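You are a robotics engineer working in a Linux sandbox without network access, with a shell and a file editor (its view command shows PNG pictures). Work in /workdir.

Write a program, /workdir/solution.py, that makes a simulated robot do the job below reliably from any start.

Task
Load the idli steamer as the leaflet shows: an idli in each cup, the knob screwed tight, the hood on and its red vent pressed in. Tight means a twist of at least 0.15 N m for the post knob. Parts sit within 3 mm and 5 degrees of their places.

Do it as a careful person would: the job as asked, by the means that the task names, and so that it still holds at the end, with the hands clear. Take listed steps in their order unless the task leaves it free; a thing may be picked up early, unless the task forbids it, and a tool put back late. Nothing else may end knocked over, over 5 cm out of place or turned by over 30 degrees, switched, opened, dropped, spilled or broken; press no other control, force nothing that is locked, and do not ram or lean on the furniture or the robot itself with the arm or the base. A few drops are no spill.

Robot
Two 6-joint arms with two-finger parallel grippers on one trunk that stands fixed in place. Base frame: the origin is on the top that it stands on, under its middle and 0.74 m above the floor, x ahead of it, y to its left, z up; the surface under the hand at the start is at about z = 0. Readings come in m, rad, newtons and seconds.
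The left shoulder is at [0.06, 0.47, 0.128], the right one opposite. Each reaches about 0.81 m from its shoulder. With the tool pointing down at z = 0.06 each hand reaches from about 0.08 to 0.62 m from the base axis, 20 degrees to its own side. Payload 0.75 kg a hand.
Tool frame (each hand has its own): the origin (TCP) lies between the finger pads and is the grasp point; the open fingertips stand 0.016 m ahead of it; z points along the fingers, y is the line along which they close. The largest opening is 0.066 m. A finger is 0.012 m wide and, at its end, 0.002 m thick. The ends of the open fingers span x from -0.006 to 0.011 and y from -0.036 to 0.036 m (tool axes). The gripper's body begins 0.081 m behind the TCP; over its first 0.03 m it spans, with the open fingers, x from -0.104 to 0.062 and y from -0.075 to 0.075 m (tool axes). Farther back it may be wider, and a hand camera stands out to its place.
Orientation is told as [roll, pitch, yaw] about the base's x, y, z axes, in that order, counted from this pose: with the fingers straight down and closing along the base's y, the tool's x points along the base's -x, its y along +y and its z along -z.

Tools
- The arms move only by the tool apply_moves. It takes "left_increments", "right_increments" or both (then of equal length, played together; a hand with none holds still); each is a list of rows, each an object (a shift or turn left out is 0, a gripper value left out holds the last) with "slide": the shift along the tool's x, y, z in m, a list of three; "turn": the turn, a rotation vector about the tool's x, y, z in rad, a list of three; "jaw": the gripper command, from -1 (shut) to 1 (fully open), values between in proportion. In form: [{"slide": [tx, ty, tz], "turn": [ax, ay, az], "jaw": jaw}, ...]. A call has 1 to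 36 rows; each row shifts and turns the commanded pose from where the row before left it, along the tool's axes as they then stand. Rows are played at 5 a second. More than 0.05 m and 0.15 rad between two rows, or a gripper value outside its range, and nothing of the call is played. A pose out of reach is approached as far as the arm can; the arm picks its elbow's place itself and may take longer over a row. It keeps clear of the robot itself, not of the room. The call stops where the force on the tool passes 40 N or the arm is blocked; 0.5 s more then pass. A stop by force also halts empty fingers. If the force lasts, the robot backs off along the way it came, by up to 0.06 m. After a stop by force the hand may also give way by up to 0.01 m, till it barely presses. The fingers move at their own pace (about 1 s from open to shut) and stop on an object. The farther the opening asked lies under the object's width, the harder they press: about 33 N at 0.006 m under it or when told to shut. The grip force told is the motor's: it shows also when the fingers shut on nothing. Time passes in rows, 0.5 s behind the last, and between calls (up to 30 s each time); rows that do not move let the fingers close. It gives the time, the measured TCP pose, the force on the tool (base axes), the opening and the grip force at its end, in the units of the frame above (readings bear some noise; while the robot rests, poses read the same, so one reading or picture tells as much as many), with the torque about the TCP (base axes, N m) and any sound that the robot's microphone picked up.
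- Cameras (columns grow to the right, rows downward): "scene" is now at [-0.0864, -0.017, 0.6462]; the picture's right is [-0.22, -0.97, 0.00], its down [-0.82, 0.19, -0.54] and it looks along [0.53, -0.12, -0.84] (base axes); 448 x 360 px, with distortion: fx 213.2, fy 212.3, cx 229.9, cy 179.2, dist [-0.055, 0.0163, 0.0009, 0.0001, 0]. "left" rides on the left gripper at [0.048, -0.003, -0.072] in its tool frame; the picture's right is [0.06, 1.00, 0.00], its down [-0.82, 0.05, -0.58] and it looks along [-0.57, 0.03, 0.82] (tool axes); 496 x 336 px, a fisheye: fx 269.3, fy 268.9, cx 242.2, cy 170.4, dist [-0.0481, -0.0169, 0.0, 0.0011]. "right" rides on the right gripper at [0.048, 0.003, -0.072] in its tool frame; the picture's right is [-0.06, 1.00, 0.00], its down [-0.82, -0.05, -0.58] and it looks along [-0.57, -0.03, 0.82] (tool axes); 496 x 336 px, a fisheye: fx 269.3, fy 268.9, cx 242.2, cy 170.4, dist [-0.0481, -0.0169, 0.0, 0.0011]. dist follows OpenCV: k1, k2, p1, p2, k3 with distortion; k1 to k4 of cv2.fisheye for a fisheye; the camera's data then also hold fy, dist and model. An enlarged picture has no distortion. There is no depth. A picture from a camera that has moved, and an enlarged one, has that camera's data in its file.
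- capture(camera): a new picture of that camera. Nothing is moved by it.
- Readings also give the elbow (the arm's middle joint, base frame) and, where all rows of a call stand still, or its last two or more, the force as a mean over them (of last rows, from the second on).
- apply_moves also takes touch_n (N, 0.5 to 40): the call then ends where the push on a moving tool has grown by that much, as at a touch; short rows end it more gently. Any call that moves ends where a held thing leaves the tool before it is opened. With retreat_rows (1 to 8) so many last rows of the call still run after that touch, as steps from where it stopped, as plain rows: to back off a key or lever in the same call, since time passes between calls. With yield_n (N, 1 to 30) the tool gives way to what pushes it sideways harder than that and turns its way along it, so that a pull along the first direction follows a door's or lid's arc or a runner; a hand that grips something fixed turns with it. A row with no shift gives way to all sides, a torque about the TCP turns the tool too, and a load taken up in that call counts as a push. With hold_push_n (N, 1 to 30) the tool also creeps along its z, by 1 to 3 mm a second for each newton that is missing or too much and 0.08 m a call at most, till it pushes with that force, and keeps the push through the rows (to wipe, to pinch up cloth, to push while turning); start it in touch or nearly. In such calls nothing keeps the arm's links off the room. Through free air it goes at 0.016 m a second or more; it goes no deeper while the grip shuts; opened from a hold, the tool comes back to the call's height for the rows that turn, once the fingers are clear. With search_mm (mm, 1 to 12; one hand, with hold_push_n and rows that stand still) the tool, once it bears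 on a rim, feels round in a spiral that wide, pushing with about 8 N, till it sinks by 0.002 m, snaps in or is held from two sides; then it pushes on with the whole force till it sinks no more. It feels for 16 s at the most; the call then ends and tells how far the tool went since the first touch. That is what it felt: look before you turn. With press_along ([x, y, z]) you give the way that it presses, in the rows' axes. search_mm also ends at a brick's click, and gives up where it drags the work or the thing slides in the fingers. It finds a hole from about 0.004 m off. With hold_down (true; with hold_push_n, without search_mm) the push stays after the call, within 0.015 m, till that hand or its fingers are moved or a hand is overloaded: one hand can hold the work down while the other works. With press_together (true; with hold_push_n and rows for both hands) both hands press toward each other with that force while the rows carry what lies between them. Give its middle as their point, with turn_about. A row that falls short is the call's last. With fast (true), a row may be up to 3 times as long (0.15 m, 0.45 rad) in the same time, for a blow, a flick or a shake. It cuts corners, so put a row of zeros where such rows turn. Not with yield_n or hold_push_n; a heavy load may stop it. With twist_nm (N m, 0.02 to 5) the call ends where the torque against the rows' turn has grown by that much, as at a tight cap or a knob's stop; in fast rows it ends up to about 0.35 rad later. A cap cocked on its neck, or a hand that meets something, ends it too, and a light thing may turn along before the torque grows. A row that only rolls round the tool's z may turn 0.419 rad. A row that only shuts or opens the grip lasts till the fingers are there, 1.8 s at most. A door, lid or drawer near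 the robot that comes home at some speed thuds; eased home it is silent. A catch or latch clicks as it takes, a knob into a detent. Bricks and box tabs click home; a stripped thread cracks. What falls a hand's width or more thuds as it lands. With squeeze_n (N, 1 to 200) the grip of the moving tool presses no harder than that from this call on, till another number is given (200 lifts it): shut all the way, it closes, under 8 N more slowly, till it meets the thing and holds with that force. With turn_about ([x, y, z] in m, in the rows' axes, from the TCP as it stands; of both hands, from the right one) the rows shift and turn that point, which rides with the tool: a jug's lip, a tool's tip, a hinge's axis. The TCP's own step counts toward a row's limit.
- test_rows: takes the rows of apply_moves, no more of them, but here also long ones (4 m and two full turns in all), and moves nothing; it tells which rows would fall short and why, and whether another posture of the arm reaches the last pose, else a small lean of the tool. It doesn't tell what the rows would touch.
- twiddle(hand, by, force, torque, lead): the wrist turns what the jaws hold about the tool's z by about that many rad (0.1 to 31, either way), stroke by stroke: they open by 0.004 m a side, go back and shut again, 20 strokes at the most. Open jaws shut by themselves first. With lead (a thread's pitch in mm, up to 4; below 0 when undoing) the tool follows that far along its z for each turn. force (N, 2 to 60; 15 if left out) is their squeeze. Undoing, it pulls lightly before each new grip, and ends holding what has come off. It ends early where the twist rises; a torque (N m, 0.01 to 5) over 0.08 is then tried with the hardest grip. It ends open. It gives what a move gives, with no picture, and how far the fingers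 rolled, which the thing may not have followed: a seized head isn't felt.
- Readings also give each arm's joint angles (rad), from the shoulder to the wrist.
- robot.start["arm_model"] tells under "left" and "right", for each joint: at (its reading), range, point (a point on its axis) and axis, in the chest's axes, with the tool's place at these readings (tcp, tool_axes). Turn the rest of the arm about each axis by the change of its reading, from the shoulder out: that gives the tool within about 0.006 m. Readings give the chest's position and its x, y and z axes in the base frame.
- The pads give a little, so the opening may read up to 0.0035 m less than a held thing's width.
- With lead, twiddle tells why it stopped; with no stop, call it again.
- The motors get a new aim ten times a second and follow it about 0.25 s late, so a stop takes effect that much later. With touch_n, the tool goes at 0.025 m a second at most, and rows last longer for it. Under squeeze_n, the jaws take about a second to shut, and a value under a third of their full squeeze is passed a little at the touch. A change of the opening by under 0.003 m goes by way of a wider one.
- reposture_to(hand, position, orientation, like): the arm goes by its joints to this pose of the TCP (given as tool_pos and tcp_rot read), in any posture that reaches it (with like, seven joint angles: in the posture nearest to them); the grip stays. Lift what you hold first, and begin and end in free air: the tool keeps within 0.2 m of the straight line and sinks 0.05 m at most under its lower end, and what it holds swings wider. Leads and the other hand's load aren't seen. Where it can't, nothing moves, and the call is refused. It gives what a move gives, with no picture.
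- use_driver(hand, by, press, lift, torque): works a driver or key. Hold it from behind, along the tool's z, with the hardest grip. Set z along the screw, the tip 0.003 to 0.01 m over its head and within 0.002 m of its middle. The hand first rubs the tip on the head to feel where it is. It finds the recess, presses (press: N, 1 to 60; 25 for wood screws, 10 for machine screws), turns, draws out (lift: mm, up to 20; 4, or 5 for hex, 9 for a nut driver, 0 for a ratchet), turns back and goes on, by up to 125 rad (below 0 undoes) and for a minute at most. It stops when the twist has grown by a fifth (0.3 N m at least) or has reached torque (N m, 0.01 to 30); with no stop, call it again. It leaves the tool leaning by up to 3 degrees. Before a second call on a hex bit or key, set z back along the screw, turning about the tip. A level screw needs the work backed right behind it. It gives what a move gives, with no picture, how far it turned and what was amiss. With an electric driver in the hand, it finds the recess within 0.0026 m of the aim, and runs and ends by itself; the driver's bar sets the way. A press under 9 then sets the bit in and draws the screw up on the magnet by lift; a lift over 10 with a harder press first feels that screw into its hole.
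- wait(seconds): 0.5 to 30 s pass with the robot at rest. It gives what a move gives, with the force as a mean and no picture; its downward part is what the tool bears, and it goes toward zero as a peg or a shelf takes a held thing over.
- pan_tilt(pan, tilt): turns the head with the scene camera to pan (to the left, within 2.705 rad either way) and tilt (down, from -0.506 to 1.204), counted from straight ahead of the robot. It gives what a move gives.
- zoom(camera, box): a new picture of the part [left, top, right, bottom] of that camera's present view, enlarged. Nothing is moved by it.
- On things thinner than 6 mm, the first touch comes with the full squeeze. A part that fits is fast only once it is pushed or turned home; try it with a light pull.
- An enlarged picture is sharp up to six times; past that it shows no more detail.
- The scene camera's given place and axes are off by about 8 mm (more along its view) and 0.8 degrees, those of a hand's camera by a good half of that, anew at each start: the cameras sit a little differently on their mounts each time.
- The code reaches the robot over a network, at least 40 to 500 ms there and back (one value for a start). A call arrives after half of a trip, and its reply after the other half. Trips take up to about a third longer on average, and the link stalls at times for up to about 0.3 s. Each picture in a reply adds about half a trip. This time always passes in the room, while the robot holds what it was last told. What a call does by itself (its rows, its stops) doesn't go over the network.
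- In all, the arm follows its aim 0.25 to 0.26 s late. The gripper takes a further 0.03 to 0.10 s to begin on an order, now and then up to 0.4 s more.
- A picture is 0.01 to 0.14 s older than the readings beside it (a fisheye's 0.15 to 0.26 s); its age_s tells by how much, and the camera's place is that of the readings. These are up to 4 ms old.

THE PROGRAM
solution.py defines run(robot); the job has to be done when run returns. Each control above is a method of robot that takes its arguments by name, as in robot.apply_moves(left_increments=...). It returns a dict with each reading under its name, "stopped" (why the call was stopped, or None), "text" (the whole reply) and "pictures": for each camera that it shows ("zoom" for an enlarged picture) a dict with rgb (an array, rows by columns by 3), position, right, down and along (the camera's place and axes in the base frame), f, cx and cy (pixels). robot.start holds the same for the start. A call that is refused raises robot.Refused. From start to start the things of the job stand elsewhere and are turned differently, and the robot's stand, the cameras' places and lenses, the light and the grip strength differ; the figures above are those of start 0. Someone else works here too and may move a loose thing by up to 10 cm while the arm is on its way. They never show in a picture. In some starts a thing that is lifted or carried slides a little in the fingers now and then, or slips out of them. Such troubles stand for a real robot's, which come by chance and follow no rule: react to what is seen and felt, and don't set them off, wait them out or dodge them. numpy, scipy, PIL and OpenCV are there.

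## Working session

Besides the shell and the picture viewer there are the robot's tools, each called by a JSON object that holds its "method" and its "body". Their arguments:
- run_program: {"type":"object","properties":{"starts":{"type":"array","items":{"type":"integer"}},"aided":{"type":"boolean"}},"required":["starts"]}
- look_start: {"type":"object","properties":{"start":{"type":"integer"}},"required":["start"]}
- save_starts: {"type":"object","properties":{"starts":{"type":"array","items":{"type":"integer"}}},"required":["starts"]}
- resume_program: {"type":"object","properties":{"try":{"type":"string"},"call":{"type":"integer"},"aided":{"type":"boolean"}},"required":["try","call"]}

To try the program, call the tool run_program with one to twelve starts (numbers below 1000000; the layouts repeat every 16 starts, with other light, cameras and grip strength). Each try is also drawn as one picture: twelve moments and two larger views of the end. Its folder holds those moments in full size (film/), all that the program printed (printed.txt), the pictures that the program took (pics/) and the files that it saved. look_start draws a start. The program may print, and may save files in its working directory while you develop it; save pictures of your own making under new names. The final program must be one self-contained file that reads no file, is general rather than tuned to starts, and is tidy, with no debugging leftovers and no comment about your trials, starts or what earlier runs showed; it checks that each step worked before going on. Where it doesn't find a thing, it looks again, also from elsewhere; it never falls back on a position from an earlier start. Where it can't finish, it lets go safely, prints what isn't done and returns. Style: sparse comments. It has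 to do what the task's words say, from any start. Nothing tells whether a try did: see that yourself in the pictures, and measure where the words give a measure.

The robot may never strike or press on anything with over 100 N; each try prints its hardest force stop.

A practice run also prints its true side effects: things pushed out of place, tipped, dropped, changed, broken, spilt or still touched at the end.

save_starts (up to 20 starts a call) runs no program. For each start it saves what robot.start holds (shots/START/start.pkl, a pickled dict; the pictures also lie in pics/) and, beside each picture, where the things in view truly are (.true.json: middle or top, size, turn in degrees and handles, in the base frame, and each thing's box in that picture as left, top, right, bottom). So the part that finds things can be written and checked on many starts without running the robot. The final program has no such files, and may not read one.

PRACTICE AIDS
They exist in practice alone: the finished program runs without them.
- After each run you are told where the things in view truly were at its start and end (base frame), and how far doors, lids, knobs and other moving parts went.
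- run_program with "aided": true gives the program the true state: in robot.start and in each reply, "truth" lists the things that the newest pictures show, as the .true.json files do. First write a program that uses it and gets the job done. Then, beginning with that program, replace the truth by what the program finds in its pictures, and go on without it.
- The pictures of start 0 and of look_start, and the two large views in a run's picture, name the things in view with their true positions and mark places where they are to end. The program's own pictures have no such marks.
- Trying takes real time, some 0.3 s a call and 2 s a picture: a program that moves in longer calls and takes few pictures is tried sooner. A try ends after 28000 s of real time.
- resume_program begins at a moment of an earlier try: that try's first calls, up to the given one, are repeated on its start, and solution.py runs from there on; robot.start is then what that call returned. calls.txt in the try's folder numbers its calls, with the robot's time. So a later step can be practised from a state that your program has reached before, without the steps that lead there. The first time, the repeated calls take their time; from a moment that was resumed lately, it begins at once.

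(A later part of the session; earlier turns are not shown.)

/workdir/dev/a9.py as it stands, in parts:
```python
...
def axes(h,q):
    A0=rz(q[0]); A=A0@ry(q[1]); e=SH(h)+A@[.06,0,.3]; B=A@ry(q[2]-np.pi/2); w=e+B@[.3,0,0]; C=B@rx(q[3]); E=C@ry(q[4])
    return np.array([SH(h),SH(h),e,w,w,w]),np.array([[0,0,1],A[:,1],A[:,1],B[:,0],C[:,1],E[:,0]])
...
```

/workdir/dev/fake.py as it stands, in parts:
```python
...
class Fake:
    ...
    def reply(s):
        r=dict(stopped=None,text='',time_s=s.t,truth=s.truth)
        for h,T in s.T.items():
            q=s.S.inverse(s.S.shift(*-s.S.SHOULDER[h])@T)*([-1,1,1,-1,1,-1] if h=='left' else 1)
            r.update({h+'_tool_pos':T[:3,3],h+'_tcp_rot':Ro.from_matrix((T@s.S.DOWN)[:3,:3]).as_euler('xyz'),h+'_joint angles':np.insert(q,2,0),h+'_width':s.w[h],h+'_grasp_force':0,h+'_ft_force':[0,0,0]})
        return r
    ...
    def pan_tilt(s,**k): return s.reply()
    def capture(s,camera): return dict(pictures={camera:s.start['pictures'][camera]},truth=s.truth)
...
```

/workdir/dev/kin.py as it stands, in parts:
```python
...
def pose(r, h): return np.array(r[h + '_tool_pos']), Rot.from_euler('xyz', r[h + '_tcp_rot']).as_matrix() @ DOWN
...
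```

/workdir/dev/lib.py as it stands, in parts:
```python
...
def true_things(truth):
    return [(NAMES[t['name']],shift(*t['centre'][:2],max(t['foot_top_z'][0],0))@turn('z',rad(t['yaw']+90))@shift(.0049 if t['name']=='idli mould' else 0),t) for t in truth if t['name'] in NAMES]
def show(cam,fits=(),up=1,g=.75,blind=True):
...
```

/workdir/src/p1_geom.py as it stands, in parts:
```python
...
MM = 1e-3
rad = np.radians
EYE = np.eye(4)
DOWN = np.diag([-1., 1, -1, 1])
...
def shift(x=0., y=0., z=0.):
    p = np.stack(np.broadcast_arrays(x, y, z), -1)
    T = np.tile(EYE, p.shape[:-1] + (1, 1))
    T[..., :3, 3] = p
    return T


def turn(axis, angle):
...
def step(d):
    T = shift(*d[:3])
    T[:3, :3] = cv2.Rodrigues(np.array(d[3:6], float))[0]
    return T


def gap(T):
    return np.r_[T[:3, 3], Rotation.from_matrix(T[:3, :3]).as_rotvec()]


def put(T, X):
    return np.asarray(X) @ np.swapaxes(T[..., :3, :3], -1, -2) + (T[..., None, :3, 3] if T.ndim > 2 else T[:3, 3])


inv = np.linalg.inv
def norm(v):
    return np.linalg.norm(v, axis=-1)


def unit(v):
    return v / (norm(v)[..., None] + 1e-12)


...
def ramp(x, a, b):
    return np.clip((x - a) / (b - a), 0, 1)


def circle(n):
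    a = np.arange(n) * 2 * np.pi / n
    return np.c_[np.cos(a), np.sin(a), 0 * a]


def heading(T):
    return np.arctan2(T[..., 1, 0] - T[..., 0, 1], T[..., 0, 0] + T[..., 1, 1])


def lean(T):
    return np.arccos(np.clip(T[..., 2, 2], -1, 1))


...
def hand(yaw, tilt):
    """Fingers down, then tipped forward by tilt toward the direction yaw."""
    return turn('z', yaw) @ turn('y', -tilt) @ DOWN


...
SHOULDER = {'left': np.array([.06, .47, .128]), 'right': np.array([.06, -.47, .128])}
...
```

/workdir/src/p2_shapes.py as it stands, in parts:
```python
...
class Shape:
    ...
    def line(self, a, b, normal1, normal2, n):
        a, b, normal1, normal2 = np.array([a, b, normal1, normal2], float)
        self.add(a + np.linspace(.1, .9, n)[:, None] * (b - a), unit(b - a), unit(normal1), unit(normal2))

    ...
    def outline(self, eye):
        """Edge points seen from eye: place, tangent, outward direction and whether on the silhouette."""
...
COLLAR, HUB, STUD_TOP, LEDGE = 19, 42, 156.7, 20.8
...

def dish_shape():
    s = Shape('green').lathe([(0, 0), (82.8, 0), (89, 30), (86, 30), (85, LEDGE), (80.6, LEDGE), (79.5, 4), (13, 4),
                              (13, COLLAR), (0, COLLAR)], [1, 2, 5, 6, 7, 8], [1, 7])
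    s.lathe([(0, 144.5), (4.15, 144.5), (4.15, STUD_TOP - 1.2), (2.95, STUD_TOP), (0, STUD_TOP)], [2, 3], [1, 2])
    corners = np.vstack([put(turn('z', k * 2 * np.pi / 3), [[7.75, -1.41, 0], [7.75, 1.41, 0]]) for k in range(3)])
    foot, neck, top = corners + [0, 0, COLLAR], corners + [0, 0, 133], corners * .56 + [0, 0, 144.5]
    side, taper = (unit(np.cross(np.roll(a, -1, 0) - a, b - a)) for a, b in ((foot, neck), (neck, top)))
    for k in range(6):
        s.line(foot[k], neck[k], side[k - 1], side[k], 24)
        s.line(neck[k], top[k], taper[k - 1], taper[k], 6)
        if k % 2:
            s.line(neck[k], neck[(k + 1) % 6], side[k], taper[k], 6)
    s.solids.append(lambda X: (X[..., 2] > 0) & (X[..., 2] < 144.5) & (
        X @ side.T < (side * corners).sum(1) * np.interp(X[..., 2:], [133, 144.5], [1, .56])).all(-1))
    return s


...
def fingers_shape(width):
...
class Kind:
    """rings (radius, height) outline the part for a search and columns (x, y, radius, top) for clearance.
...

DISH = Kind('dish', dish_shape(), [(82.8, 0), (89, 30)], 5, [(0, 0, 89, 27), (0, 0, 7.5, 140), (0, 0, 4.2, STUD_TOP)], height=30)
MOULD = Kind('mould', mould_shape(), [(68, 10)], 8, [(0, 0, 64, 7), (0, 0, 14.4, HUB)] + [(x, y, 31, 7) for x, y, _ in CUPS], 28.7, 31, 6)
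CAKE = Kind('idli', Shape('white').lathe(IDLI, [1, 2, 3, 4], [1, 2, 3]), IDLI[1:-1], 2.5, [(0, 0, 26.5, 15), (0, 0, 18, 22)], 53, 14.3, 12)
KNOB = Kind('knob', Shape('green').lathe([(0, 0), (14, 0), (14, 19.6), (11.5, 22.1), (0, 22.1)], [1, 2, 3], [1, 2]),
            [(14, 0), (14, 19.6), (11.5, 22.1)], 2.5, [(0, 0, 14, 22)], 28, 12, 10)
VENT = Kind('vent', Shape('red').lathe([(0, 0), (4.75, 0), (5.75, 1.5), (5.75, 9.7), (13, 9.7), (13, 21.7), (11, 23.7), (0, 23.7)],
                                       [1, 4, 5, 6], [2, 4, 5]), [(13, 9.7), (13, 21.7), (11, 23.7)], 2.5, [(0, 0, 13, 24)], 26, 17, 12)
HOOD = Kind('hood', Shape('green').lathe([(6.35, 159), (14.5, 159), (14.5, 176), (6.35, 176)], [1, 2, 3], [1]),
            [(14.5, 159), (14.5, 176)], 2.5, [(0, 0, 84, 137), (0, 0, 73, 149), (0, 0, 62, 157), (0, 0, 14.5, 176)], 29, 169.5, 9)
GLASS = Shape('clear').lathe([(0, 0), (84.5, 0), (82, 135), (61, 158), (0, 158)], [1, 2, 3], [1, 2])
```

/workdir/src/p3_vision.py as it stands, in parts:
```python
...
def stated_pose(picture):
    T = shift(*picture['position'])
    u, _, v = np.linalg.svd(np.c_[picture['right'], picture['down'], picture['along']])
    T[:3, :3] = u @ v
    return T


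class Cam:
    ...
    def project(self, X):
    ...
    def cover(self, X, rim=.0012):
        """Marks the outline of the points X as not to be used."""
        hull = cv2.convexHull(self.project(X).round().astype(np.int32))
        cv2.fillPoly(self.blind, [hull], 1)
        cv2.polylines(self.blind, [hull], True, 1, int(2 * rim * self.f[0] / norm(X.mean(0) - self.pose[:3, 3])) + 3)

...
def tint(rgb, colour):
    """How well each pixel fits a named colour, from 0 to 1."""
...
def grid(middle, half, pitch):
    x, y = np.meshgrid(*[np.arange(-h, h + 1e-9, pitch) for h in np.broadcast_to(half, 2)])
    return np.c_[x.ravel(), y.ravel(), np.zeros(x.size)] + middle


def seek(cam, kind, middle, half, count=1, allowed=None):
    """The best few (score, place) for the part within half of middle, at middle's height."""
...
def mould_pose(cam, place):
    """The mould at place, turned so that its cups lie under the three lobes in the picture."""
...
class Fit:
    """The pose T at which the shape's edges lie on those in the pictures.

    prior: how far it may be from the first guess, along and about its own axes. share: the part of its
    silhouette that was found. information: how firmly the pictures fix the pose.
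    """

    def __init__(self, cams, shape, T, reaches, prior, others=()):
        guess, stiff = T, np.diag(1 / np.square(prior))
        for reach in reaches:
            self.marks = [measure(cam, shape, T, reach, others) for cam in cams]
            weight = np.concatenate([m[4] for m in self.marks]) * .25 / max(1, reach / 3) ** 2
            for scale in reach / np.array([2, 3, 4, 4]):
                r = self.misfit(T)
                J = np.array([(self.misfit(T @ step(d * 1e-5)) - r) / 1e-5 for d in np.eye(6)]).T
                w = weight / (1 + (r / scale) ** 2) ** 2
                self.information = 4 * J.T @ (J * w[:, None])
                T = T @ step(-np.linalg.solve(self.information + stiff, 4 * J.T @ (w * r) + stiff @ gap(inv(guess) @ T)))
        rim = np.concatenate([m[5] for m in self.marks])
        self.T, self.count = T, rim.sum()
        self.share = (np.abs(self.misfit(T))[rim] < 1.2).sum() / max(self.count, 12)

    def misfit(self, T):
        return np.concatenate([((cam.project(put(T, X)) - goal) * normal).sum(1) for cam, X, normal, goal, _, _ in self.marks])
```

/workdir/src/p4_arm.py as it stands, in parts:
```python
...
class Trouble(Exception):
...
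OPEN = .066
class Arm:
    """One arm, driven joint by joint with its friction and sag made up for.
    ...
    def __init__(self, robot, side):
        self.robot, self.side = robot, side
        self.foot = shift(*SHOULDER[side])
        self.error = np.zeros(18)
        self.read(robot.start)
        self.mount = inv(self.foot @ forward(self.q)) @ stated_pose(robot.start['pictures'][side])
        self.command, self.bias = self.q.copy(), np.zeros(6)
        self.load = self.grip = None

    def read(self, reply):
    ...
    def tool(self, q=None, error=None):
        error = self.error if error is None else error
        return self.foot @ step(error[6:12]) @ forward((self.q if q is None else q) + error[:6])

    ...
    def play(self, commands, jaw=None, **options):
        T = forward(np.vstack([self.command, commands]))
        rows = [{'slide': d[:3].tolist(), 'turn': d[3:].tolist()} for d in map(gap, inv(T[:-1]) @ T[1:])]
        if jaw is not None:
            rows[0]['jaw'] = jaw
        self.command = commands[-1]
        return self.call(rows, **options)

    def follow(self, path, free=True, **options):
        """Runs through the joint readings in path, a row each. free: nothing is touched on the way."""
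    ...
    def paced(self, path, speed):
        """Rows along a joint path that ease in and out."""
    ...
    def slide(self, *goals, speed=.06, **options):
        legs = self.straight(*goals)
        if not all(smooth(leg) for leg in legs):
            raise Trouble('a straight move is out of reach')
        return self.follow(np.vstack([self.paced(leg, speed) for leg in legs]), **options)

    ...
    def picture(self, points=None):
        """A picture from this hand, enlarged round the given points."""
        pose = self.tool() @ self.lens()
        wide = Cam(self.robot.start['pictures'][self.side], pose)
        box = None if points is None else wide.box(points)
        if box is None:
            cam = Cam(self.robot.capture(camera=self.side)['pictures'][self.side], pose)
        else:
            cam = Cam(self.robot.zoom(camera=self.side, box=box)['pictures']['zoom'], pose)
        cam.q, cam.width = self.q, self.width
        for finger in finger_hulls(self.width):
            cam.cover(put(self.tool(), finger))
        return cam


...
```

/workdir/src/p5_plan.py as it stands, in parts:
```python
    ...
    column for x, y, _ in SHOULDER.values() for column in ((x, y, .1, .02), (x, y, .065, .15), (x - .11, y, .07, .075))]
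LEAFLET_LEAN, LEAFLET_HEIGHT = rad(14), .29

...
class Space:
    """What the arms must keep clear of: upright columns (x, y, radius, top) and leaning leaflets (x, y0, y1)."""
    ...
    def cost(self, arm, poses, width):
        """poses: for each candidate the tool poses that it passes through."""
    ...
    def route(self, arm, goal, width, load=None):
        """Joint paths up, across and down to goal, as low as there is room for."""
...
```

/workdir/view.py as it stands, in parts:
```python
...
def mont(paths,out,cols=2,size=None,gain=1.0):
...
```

View /workdir/tmp/v.png

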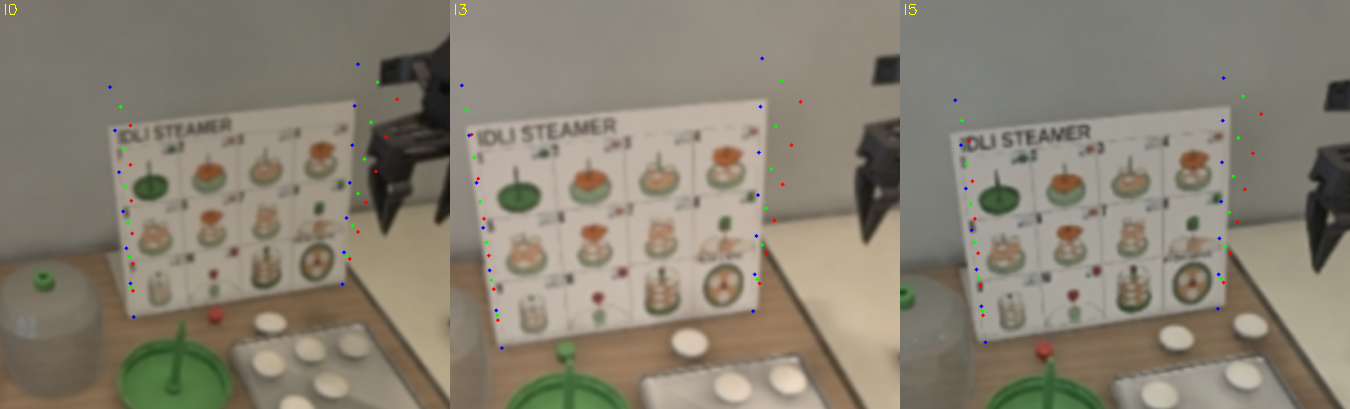

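```bash
cd /workdir && python3 - <<'EOF'
import re
def sub(f,a,b):
    s=open(f).read(); assert a in s,(f,a); open(f,'w').write(s.replace(a,b))
sub('src/p5_plan.py','rad(14), .29','rad(26), .27')
sub('src/p1_geom.py',"return np.r_[T[:3, 3], Rotation.from_matrix(T[:3, :3]).as_rotvec()]","return np.concatenate([T[..., :3, 3], Rotation.from_matrix(T[..., :3, :3]).as_rotvec()], -1)")
sub('src/p4_arm.py',"for d in map(gap, inv(T[:-1]) @ T[1:])]","for d in gap(inv(T[:-1]) @ T[1:])]")
# bowl without the post's flats
sub('src/p2_shapes.py','def dish_shape():','def dish_shape(post):')
sub('src/p2_shapes.py','    for k in range(6):\n        s.line(foot','    for k in range(6 if post else 0):\n        s.line(foot')
sub('src/p2_shapes.py',"DISH = Kind('dish', dish_shape(),","DISH = Kind('dish', dish_shape(post=False),")
sub('src/p2_shapes.py',"GLASS = ","POST = dish_shape(post=True)\nGLASS = ")
sub('src/p3_vision.py','''    prior: how far it may be from the first guess, along and about its own axes. share: the part of its
    silhouette that was found. information: how firmly the pictures fix the pose.
    """

    def __init__(self, cams, shape, T, reaches, prior, others=()):
        guess, stiff = T, np.diag(1 / np.square(prior))
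''','''    prior: how far it may be from the first guess, along and about the axes of pivot. share: the part of
    its silhouette that was found. information: how firmly the pictures fix the pose.
    """

    def __init__(self, cams, shape, T, reaches, prior, others=(), pivot=EYE):
        guess, stiff, back = T @ pivot, np.diag(1 / np.square(prior)), inv(pivot)
''')
sub('src/p3_vision.py','self.misfit(T @ step(d * 1e-5))','self.misfit(T @ pivot @ step(d * 1e-5) @ back)')
sub('src/p3_vision.py','''                T = T @ step(-np.linalg.solve(self.information + stiff, 4 * J.T @ (w * r) + stiff @ gap(inv(guess) @ T)))
''','''                pull = J.T @ (w * r) + stiff @ gap(inv(guess) @ T @ pivot)
                T = T @ pivot @ step(-np.linalg.solve(self.information + stiff, pull)) @ back
''')
sub('src/p3_vision.py','self.information = 4 * J.T','self.information = J.T')
sub('src/p3_vision.py',' * .25 / max(1, reach / 3) ** 2',' / max(1, reach / 3) ** 2')
sub('src/p4_arm.py','''        cam.q, cam.width = self.q, self.width
''','')
EOF
cat > src/p6_job.py <<'EOF'

# ------------------------------------------------- knowing where things are

class Thing:
    def __init__(self, kind, T):
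        self.kind, self.T = kind, T
        self.fixed = kind is DISH       # part of the steamer by now
        self.missing = False

    @property
    def place(self):
        return self.T[:3, 3]

    def hull(self, pad=0.):
        hull = self.kind.hull
        if self.kind is MOULD:
            hull = np.vstack([hull * [1.09, 1.09, 1], hull * [.85, .85, 0], circle(24) * .0144 + [0, 0, HUB * MM]])
        return put(self.T, hull + pad * unit(hull * [1, 1, 0]))

    def columns(self, pad=0.):
        if lean(self.T) > .3:
            X = self.hull()
            return [(*X.mean(0)[:2], norm(X - X.mean(0)).max() + pad, X[:, 2].max() + pad)]
        return [(*put(self.T, [x, y, top / 2])[:2], r + pad, self.T[2, 3] + top + pad) for x, y, r, top in self.kind.columns]


AREA = np.array([.27, -.13, 0]), np.array([.36, .51])
PARK = {'left': shift(.3, .42, .3) @ DOWN, 'right': shift(.3, -.47, .3) @ DOWN}
ARM_ERROR = np.r_[[.04] * 6, [.005] * 3, [.01] * 3, [.006] * 3, [.008] * 3]
HEAD_ERROR = np.r_[.008, .008, .012, [.014] * 3]
ON_TABLE = (.02, .02, .002, .01, .01, .2)
ANYWHERE = (.03, .03, .03, .08, .08, .2)


class World:
    """The arms, the things on the table and the cameras' calibration."""

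    def __init__(self, robot):
        self.robot = robot
        self.left, self.right = self.arms = Arm(robot, 'left'), Arm(robot, 'right')
        self.things, self.leaflets, self.sightings, self.marks = [], [], [], []
        self.head, self.head_error = None, np.zeros(6)
        self.pad = .022

    def all(self, kind, fixed=None):
        return [t for t in self.things if t.kind is kind and fixed in (None, t.fixed)]

    def one(self, kind):
        return next(iter(self.all(kind)), None)

    def space(self, *without, extra=()):
        skip = [*without, *(arm.load for arm in self.arms)]
        return Space([c for t in [*self.things, *extra] if t not in skip and not t.missing for c in t.columns(self.pad)],
                     [(x - self.pad, y0 - self.pad, y1 + self.pad) for x, y0, y1 in self.leaflets])

    def go(self, arm, goal, speed=.16):
        load = None
        if arm.load:
            load = put(arm.grip, np.vstack([circle(24) * r + [x, y, 0] for x, y, r, _ in arm.load.kind.columns]))
        legs = self.space().route(arm, goal, arm.width, load)
        if legs and not arm.follow(np.vstack([arm.paced(leg, speed) for leg in legs])):
            raise Trouble('the %s arm was stopped: %s' % (arm.side, arm.reply['stopped']))

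    def park(self, arm):
        if norm(arm.tool()[:3, 3] - PARK[arm.side][:3, 3]) > .06:
            if not self.things:
                arm.slide(shift(0, 0, max(.3 - arm.tool()[2, 3], .01)) @ arm.tool(), speed=.15)
            self.go(arm, PARK[arm.side])

    def overview(self):
        """The whole work area from the head, pieced together from enlarged pictures."""
        if self.head is None:
            self.robot.pan_tilt(pan=-.08, tilt=1.02)
            picture = self.robot.capture(camera='scene')['pictures']['scene']
            self.head = Cam(picture, stated_pose(picture))
        corners = grid(*AREA, 2 * AREA[1].min())
        corners = np.array([AREA[0] + [*(AREA[1] * s), 0] for s in itertools.product((-1, 1), (-1, 1))] + [[.58, 0, .19]])
        uv = np.clip(self.head.project(corners), 3, self.head.size - 3)
        edge = np.ptp(uv, axis=0) / (3, 2)
        zoom, tiles = 3.4, []
        whole = dict(f=self.head.f[0] * zoom, rgb=np.zeros((*((np.ptp(uv, axis=0)[::-1] + 24) * zoom).astype(int), 3), np.uint8))
        whole['cx'], whole['cy'] = (self.head.centre - uv.min(0) + 12) * zoom
        for cell in itertools.product(range(3), range(2)):
            low = uv.min(0) + edge * cell
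            tile = self.robot.zoom(camera='scene', box=[int(v) for v in np.r_[low - 2, low + edge + 2]])['pictures']['zoom']
            k = whole['f'] / tile['f']
            warp = np.array([[k, 0, whole['cx'] - k * tile['cx']], [0, k, whole['cy'] - k * tile['cy']]])
            cv2.warpAffine(tile['rgb'], warp, whole['rgb'].shape[1::-1], whole['rgb'], cv2.INTER_LINEAR, cv2.BORDER_TRANSPARENT)
        return Cam(whole, self.head.pose @ step(self.head_error))

    def find_leaflets(self, cam):
        """The leaflets stand behind the things, each on a long edge between table and paper."""
        x, y = np.arange(self.one(DISH).place[0] + .1, .75, .002), np.arange(-.66, .66, .004)
        rgb, seen = cam.read(cam.project(np.stack(np.broadcast_arrays(x[:, None], y, 0.), -1)))
        table = np.median(np.log(cam.read(cam.project(grid([.2, 0, 0], .15, .01)))[0] + 4), 0)
        colour = np.log(rgb + 4) - table
        pale = colour[..., 2] - colour[..., 0]
        paper = cv2.blur(ramp(pale, .1, .2) * ramp(colour[..., 1], -.1, .05) * seen, (5, 1))
        wood = cv2.blur(ramp(np.abs(pale), .16, .08) * seen, (5, 1))
        edge = np.roll(paper, -2, 0) * np.roll(wood, 4, 0)
        edge[:4] = edge[-8:] = 0
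        self.leaflets = []
        for _ in range(2):
            row = cv2.blur(edge, (1, 3)).sum(1).argmax()
            on = cv2.blur(paper[row + 1:row + 6].max(0)[None], (9, 1))[0] > .5
            runs = [r for r in np.split(np.arange(len(y)), np.flatnonzero(np.diff(on)) + 1) if on[r[0]]]
            run = max(runs, key=lambda r: edge[row, r].sum(), default=[])
            if edge[row, run].sum() > 10:
                self.leaflets.append((x[row], y[run[0]], y[run[-1]] if y[run[-1]] < .3 else .8))
                edge[:, max(run[0] - 5, 0):run[-1] + 5] = 0

    def vacant(self, places, radius, *without):
        """Whether something that wide can stand at each of the places."""
        free = np.ones(len(places), bool)
        for x, y, r, _ in self.space(*without).columns:
            free &= norm(places[:, :2] - [x, y]) > r - self.pad + radius
        for x, y0, y1 in self.leaflets:
            free &= (places[:, 0] < x - radius) | (places[:, 1] < y0 - .12) | (places[:, 1] > y1 + radius)
        return free

    def detect(self, cam, kind, middle, half, count):
        """Poses of up to count things of that kind that stand free on the table."""
        loose = self.all(kind, fixed=False) + [t for t in self.things if t.kind in (CAKE, KNOB, VENT) and not t.fixed]
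        found, others = [], [(t.kind.shape, t.T) for t in self.things if t.kind in (DISH, MOULD) and t not in loose]
        radius = .7 * kind.columns[0, 2]
        for score, place in seek(cam, kind, middle, half, 2 * count + 2, lambda places: self.vacant(places, radius, *loose)):
            T = mould_pose(cam, place) if kind is MOULD else shift(*place)
            prior = ANYWHERE if self.pad > .01 and kind in (DISH, MOULD) else (.01, .01, .004, .02, .02, .2)
            fit = Fit([cam], kind.shape, T, [6, 4, 2] if kind in (DISH, MOULD) else [3, 2], prior, others)
            worth = (score + fit.share) / 2
            if kind is HOOD:
                worth = (worth + Fit([cam], GLASS, fit.T, [6, 3, 2], (.004, .004, .004, .01, .01, 1), others).share) / 2
            if score > .3 and worth > .42:
                found.append((worth, fit))
        return [fit for _, fit in sorted(found, key=lambda f: -f[0])[:count]]

    def survey(self):
        """Looks over the table from the head and brings the loose things up to date."""
        for arm in self.arms:
            self.park(arm)
        cam = self.overview()
        for kind, total in ((DISH, 1), (MOULD, 3), (HOOD, 1), (KNOB, 1), (VENT, 1), (CAKE, 9)):
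            if kind is HOOD and not self.leaflets and self.one(DISH):
                self.find_leaflets(cam)
            if kind is KNOB:
                self.mask(cam, [t for t in self.things if t.fixed or t.kind is HOOD and not t.missing])
            wanted = total - len(self.all(kind, fixed=True))
            fits = self.detect(cam, kind, *AREA, wanted) if wanted else []
            for thing, fit in self.match(kind, fits, total):
                if kind in (DISH, MOULD) and self.pad > .01:
                    self.note('head', np.zeros(6), thing, cam, fit)
        return cam

    def mask(self, cam, things):
        for thing in things:
            cam.cover(thing.hull())
            if thing.kind is DISH:
                cam.cover(put(thing.T, np.vstack([circle(8) * .006, circle(8) * .004 + [0, 0, STUD_TOP * MM]])), 0)

    def match(self, kind, fits, total):
        """Hands the poses found to the nearest known things, the rest to missing or new ones."""
        free, pairs = [t for t in self.all(kind, fixed=False) if all(t is not arm.load for arm in self.arms)], []
        for fit in sorted(fits, key=lambda f: min([norm(t.place - f.T[:3, 3]) for t in free if not t.missing], default=9)):
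            thing = min(free, key=lambda t: min(norm(t.place - fit.T[:3, 3]), .025 if t.missing else 9), default=None)
            if (thing is None or not thing.missing and norm(thing.place - fit.T[:3, 3]) > .025) and len(self.all(kind)) < total:
                thing = Thing(kind, fit.T)
                self.things.append(thing)
            elif thing is None:
                continue
            else:
                free.remove(thing)
            thing.T, thing.missing = shift(*fit.T[:2, 3], 0) @ turn('z', heading(fit.T)), False
            pairs.append((thing, fit))
        return pairs

    def note(self, who, q, thing, cam, fit):
        """Keeps a sighting of the dish or a mould on the table for the calibration."""
        if thing not in self.marks:
            self.marks.append(thing)
        spread = 2 * inv(fit.information + np.eye(6)) + np.diag(np.square([4e-4] * 3 + [.002] * 3))
        self.sightings.append((who, q, self.marks.index(thing), inv(fit.T) @ cam.pose, np.linalg.cholesky(inv(spread)).T))

    def solve(self):
        """Finds the errors of both arms and of the head that best explain the sightings."""
        who, q, mark, seen, root = map(np.array, zip(*self.sightings))
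        start = np.array([[*t.place[:2], heading(t.T)] for t in self.marks]).ravel()

        def residuals(x):
            eyes, marks = np.tile(self.head.pose @ step(x[36:42]), (len(who), 1, 1)), x[42:].reshape(-1, 3)
            poses = (shift(marks[:, 0], marks[:, 1]) @ turn('z', marks[:, 2]))[mark]
            for arm, error in zip(self.arms, (x[:18], x[18:36])):
                own, fingers = who == arm.side, (who == arm.side) & (mark < 0)
                eyes[own] = arm.tool(q[own], error) @ arm.lens(error)
                poses[fingers] = arm.tool(q[fingers], error)
            r = (root @ gap(seen @ inv(eyes) @ poses)[..., None]).ravel()
            return np.r_[r / (1 + (r / 2.5) ** 2) ** .25, x[:42] / np.r_[ARM_ERROR, ARM_ERROR, HEAD_ERROR], (x[42:] - start) / .1]

        result = least_squares(residuals, np.r_[self.left.error, self.right.error, self.head_error, start], x_scale=.01, max_nfev=15)
        self.left.error, self.right.error, self.head_error = np.split(result.x[:42], [18, 36])
        for thing, (x, y, yaw) in zip(self.marks, result.x[42:].reshape(-1, 3)):
            thing.T = shift(x, y) @ turn('z', yaw)
        return result.fun[:6 * len(who)].reshape(-1, 6)

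    def view(self, arm, thing, yaw, tilt):
        """Brings the hand's camera as near to the thing as is safe, from a side counted from the arm's own."""
        toward = thing.place - arm.foot[:3, 3]
        reach = np.arange(.2, .42, .02)
        poses = (shift(*thing.place + [0, 0, .025]) @ hand(np.arctan2(toward[1], toward[0]) + rad(yaw), rad(tilt))
                 @ shift(-.048 + .276 * reach, 0, .072 - .961 * reach))
        good = np.flatnonzero(self.space().cost(arm, np.stack([poses, poses], 1), OPEN) < 2)
        if len(good):
            self.go(arm, poses[good[0]])
        return len(good) > 0

    def find_fingers(self, arm, cams):
        """Where the fingers are in the hand's pictures tells how its camera sits."""
        shape, lens = fingers_shape(arm.width), arm.lens()
        for cam in cams:
            cam.pose, cam.blind = lens, Cam(self.robot.start['pictures'][arm.side], lens).blind
        X, _, out, _ = shape.outline(lens[:3, 3])
        moves = np.array(list(itertools.product(np.arange(-14, 15, 1.), repeat=3)))[::3, None] * MM
        dark = cv2.GaussianBlur(np.mean([tint(cam.rgb, 'dark') for cam in cams], 0) ** 2, (0, 0), 1.5)
        inner, outer = (dark[tuple(np.clip(cams[0].project(X[::3] + out[::3] * side + moves), 0, cams[0].size - 1).astype(int).T[::-1])]
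                        for side in (-.0012, .0012))
        fit = Fit(cams, shape, shift(*moves[(inner - outer).sum(0).argmax(), 0]), [6, 4, 3, 2, 2], [.004] * 3 + [.006] * 3)
        if fit.share > .4:
            spread = 8 * inv(fit.information + np.eye(6)) + np.diag(np.square([1e-4] * 3 + [.004] * 3))
            self.sightings.append((arm.side, np.zeros(6), -1, inv(fit.T) @ lens, np.linalg.cholesky(inv(spread)).T))
        return fit

    def study(self, arm, cam, first):
        """Fits the dish and the moulds in one picture of a hand and updates the calibration."""
        for thing in sorted(self.marks, key=lambda t: t is not first):
            cam.pose = arm.tool() @ arm.lens()
            if cam.read(cam.project(thing.hull()))[1].mean() < .45 or norm(thing.place - cam.pose[:3, 3]) > .45:
                continue
            guess = thing.T
            if sum(s[0] == arm.side for s in self.sightings) < 6:
                found = seek(cam, thing.kind, thing.place, .06 if thing is first else .03)
                guess = shift(*found[0][1] - thing.place) @ guess if found else guess
            others = [(t.kind.shape, t.T) for t in self.marks if t is not thing]
            fit = Fit([cam], thing.kind.shape, guess, [9, 7, 5, 4, 3, 2, 2], ANYWHERE, others)
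            if fit.share > .6 and fit.count > 40:
                self.note(arm.side, arm.q, thing, cam, fit)
                if thing is first:
                    self.solve()

    def calibrate(self):
        dish = self.one(DISH)
        near, middle, far = (sorted(self.all(MOULD), key=lambda t: norm(t.place - SHOULDER['right'])) * 3)[:3]
        tours = {self.left: ((far, 0, 20), (middle, 45, 0), (middle, -35, 35), (near, 30, 35), (near, -40, 5)),
                 self.right: ((dish, 0, 0), (dish, -60, 10), (dish, -25, 40), (dish, 40, 30), (near, 35, 10), (middle, 0, 35),
                              (near, -30, 35), (dish, 110, -15))}
        for arm, tour in tours.items():
            cams = []
            for thing, yaw, tilt in tour:
                if self.view(arm, thing, yaw, tilt):
                    cams.append(arm.picture())
                    self.study(arm, cams[-1], thing)
            self.find_fingers(arm, cams)
            self.solve()
            self.park(arm)
        self.pad = 0.

EOF
python3 - <<'EOF'
s=open('/workdir/src/p6_job.py').read()
s=s.replace("        corners = grid(*AREA, 2 * AREA[1].min())\n","").replace("zoom, tiles = 3.4, []","zoom = 3.4")
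open('/workdir/src/p6_job.py','w').write(s)
EOF
cat > dev/d3.py <<'EOF'
exec(open('/workdir/dev/lib.py').read())
import fake, types
S=types.SimpleNamespace(**globals())
allims=[]
for s in (19,21):
    log,_=pickle.load(open(f'/workdir/runs/008_start{s}/log.pkl','rb'))
    f=fake.Fake(s%16,S); w=World(f); tiles=[e['P'] for e in log if e['tag']=='tile']*2
    f.capture=lambda camera: dict(pictures={'scene':log[0]['P']}); it=itertools.cycle(tiles[:4]); f.zoom=lambda camera,box: dict(pictures={'zoom':next(it)})
    for a in w.arms: a.mount=log[0]['mount'][a.side]
    w.park=lambda arm:None
    t0=time.time(); cam=w.survey(); print('survey',time.time()-t0,np.array(w.leaflets))
    th=true_things(log[0]['truth'])
    def errs():
        for k in (DISH,MOULD,HOOD,KNOB,VENT,CAKE):
            print(' ',k.name,' '.join(str((min((t.place-T[:3,3] for k2,T,_ in th if k2 is k),key=norm)[:2]*1000).round(0)) for t in w.all(k)))
    errs(); ims=[]
    for side in ('left','right'):
        arm=getattr(w,side); cams=[]
        for e in log:
            if e['tag']=='cal' and e['side']==side:
                arm.q,arm.width=e['q'],e['width']; f.capture=lambda camera: dict(pictures={side:e['P']})
                c=arm.picture(); cams.append(c)
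                first=min(w.marks,key=lambda t:norm(c.project(t.place+[0,0,.025])-[240,85])); n=len(w.sightings); t0=time.time()
                FF=[]; oldinit=Fit.__init__
                def init(self,*a,**k): oldinit(self,*a,**k); self.im=show(c,[self]); FF.append(self)
                Fit.__init__=init; w.study(arm,c,first); Fit.__init__=oldinit
                print(side,len(w.sightings)-n,[(round(x.share,2),x.count) for x in FF],'%.1f'%(time.time()-t0)); ims.append(FF[0].im)
        ft=w.find_fingers(arm,cams); print('fingers',ft.share,gap(ft.T)*1000); ims.append(show(cams[0],[ft]))
        r=w.solve(); print(np.degrees(arm.error[:6]),arm.error[6:]*1000,np.sqrt((r**2).mean(0)))
    w.pad=0; w.survey(); errs()
    pickle.dump((w.left.error,w.right.error,w.head_error),open(f'/workdir/tmp/cal{s}.pkl','wb'))
    allims+=ims[::3]+[ims[5],ims[-1]]
mont(allims,'/workdir/tmp/v.png',4,400)
EOF
python3 dev/d3.py
```

```text
survey 1.7000095844268799 [[ 0.53 -0.47 -0.05]
 [ 0.53  0.3   0.8 ]]
  dish [-0.  5.]
  mould [-2.  5.] [-2.  5.] [-2.  6.]
  hood [1. 6.]
  knob [2. 4.]
  vent [-1.  6.]
  idli [-2.  3.] [-1.  3.] [-1.  5.] [ 2. -1.] [2. 1.] [2. 2.] [3. 1.] [ 3. -1.] [3. 1.]
left 1 [(np.float64(0.98), np.int64(194))] 0.5
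left 3 [(np.float64(0.98), np.int64(236)), (np.float64(0.95), np.int64(131)), (np.float64(0.82), np.int64(173))] 0.7
left 3 [(np.float64(0.97), np.int64(181)), (np.float64(0.91), np.int64(185)), (np.float64(1.0), np.int64(125))] 0.5
left 3 [(np.float64(0.96), np.int64(200)), (np.float64(0.72), np.int64(216)), (np.float64(0.92), np.int64(106))] 0.5
left 1 [(np.float64(0.99), np.int64(235)), (np.float64(0.5), np.int64(115))] 0.4
fingers 0.9953488372093023 [ 3.12 -0.06  1.26 -2.02  0.36  2.91]
[-0.61  0.41 -0.26  2.45  1.31 -1.12] [-0.18  0.52 -1.83 -0.2  -4.91 -0.67  2.8   0.76 -6.16  8.56  5.58  0.15] [1.33 0.69 0.73 0.38 0.54 0.32]
right 0 [(np.float64(0.56), np.int64(188))] 0.1
right 1 [(np.float64(0.7), np.int64(185))] 0.4
right 2 [(np.float64(0.77), np.int64(260)), (np.float64(0.97), np.int64(90))] 0.5
right 2 [(np.float64(0.79), np.int64(236)), (np.float64(0.89), np.int64(99))] 0.5
right 2 [(np.float64(0.99), np.int64(216)), (np.float64(0.89), np.int64(184))] 0.6
right 2 [(np.float64(0.98), np.int64(202)), (np.float64(1.0), np.int64(55))] 0.6
right 3 [(np.float64(0.97), np.int64(198)), (np.float64(0.65), np.int64(115)), (np.float64(0.84), np.int64(169))] 0.7
fingers 0.9833887043189369 [ 3.02  0.43 -0.84 -0.43  2.1   2.53]
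[-0.46  0.78 -0.4   1.22  0.69 -0.71] [-0.55 -0.23 -0.64  0.65 -4.59 -0.5   3.68  1.76  3.31  4.58  0.49 -2.97] [1.43 1.05 1.1  0.48 0.53 0.42]
  dish [-1.  3.]
  mould [-1.  3.] [-2.  3.] [-1.  3.]
  hood [-3.  3.]
  knob [-0.  3.]
  vent [-1.  2.]
  idli [-0.  1.] [0. 1.] [-0.  2.] [ 3. -2.] [ 3. -1.] [2. 2.] [ 3. -0.] [ 7. -4.] [ 4. -0.]
survey 1.2949423789978027 [[ 0.57 -0.5  -0.09]
 [ 0.57  0.26  0.8 ]]
  dish [ 1. 12.]
  mould [-5. 13.] [-5. 11.] [-1. 11.]
  hood [-7. 13.]
  knob [-2. 11.]
  vent [-6. 15.]
  idli [-1.  9.] [-0. 11.] [-4. 18.] [-1. 17.] [-3. 21.] [ 1. 13.] [ 1. 12.] [-2. 20.] [-0. 15.]
left 1 [(np.float64(0.96), np.int64(197))] 0.4
left 3 [(np.float64(0.97), np.int64(230)), (np.float64(0.91), np.int64(175)), (np.float64(0.7), np.int64(157))] 0.5
left 3 [(np.float64(0.93), np.int64(182)), (np.float64(1.0), np.int64(139)), (np.float64(0.93), np.int64(152))] 0.5
left 3 [(np.float64(0.95), np.int64(198)), (np.float64(0.78), np.int64(194)), (np.float64(0.86), np.int64(144))] 0.5
left 2 [(np.float64(0.98), np.int64(212)), (np.float64(0.71), np.int64(92))] 0.4
fingers 1.0 [ 2.82  0.47 -0.27  1.5   3.09  2.71]
[-0.23  0.04  0.29  1.09 -0.99 -0.91] [-2.91 -0.01 -0.77 -1.82 -2.53 -0.25  2.72  6.73 -0.21  4.61  8.5   3.7 ] [1.39 0.82 1.15 0.62 0.55 0.51]
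right 1 [(np.float64(0.48), np.int64(186)), (np.float64(0.77), np.int64(77))] 0.2
right 1 [(np.float64(0.71), np.int64(201))] 0.6
right 1 [(np.float64(0.48), np.int64(268)), (np.float64(1.0), np.int64(73))] 0.2
right 1 [(np.float64(0.56), np.int64(234)), (np.float64(0.93), np.int64(43))] 0.2
right 2 [(np.float64(0.97), np.int64(206)), (np.float64(0.9), np.int64(195))] 0.6
right 2 [(np.float64(0.97), np.int64(194)), (np.float64(0.74), np.int64(70))] 0.5
right 3 [(np.float64(0.96), np.int64(194)), (np.float64(0.52), np.int64(159)), (np.float64(0.81), np.int64(152)), (np.float64(0.69), np.int64(83))] 0.6
right 2 [(np.float64(0.99), np.int64(278)), (np.float64(0.54), np.int64(146)), (np.float64(0.32), np.int64(121)), (np.float64(0.96), np.int64(135))] 0.8
fingers 0.9767441860465116 [ 3.07 -0.25  1.19 -5.22  1.09  4.13]
[-1.11  0.2   0.31  3.99  0.68  0.96] [  0.92  -2.28   1.19  -3.41 -11.61  -1.21   2.51   0.49  -8.07  -4.64   1.76  -4.59] [1.65 0.94 1.32 0.9  0.88 0.62]
  dish [0. 1.]
  mould [-1.  2.] [-0.  1.] [1. 1.]
  hood [-2.  2.]
  knob [1. 1.]
  vent [-0.  2.]
  idli [1. 0.] [ 2. -0.] [1. 1.] [ 4. -3.] [2. 1.] [ 5. -2.] [ 3. -1.] [ 8. -5.] [ 4. -4.]<string>:361: RuntimeWarning: divide by zero encountered in divide
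<string>:361: RuntimeWarning: invalid value encountered in divide
```

```bash
cd /workdir && ls src dev tmp && wc -l src/*.py
```

```text
dev:
a1.py
a2.py
a3.py
a4.py
a5.py
a6.py
a7.py
a8.py
a9.py
b1.py
b2.py
b3.py
b4.py
b5.py
c1.py
c2.py
cam.py
d1.py
d2.py
d3.py
e1.py
e2.py
e3.py
e4.py
fake.py
kin.py
lib.py
shp.py

src:
p1_geom.py
p2_shapes.py
p3_vision.py
p4_arm.py
p5_plan.py
p6_job.py

tmp:
a.png
b.png
cal19.pkl
cal21.pkl
close.pkl
dim.pkl
kin_0.pkl
kin_6.pkl
l0.png
l3.png
l5.png
log.pkl
m0.png
m1.png
m2.png
m3.png
v.png
  131 src/p1_geom.py
  139 src/p2_shapes.py
  181 src/p3_vision.py
  157 src/p4_arm.py
  118 src/p5_plan.py
  263 src/p6_job.py
  989 total
```

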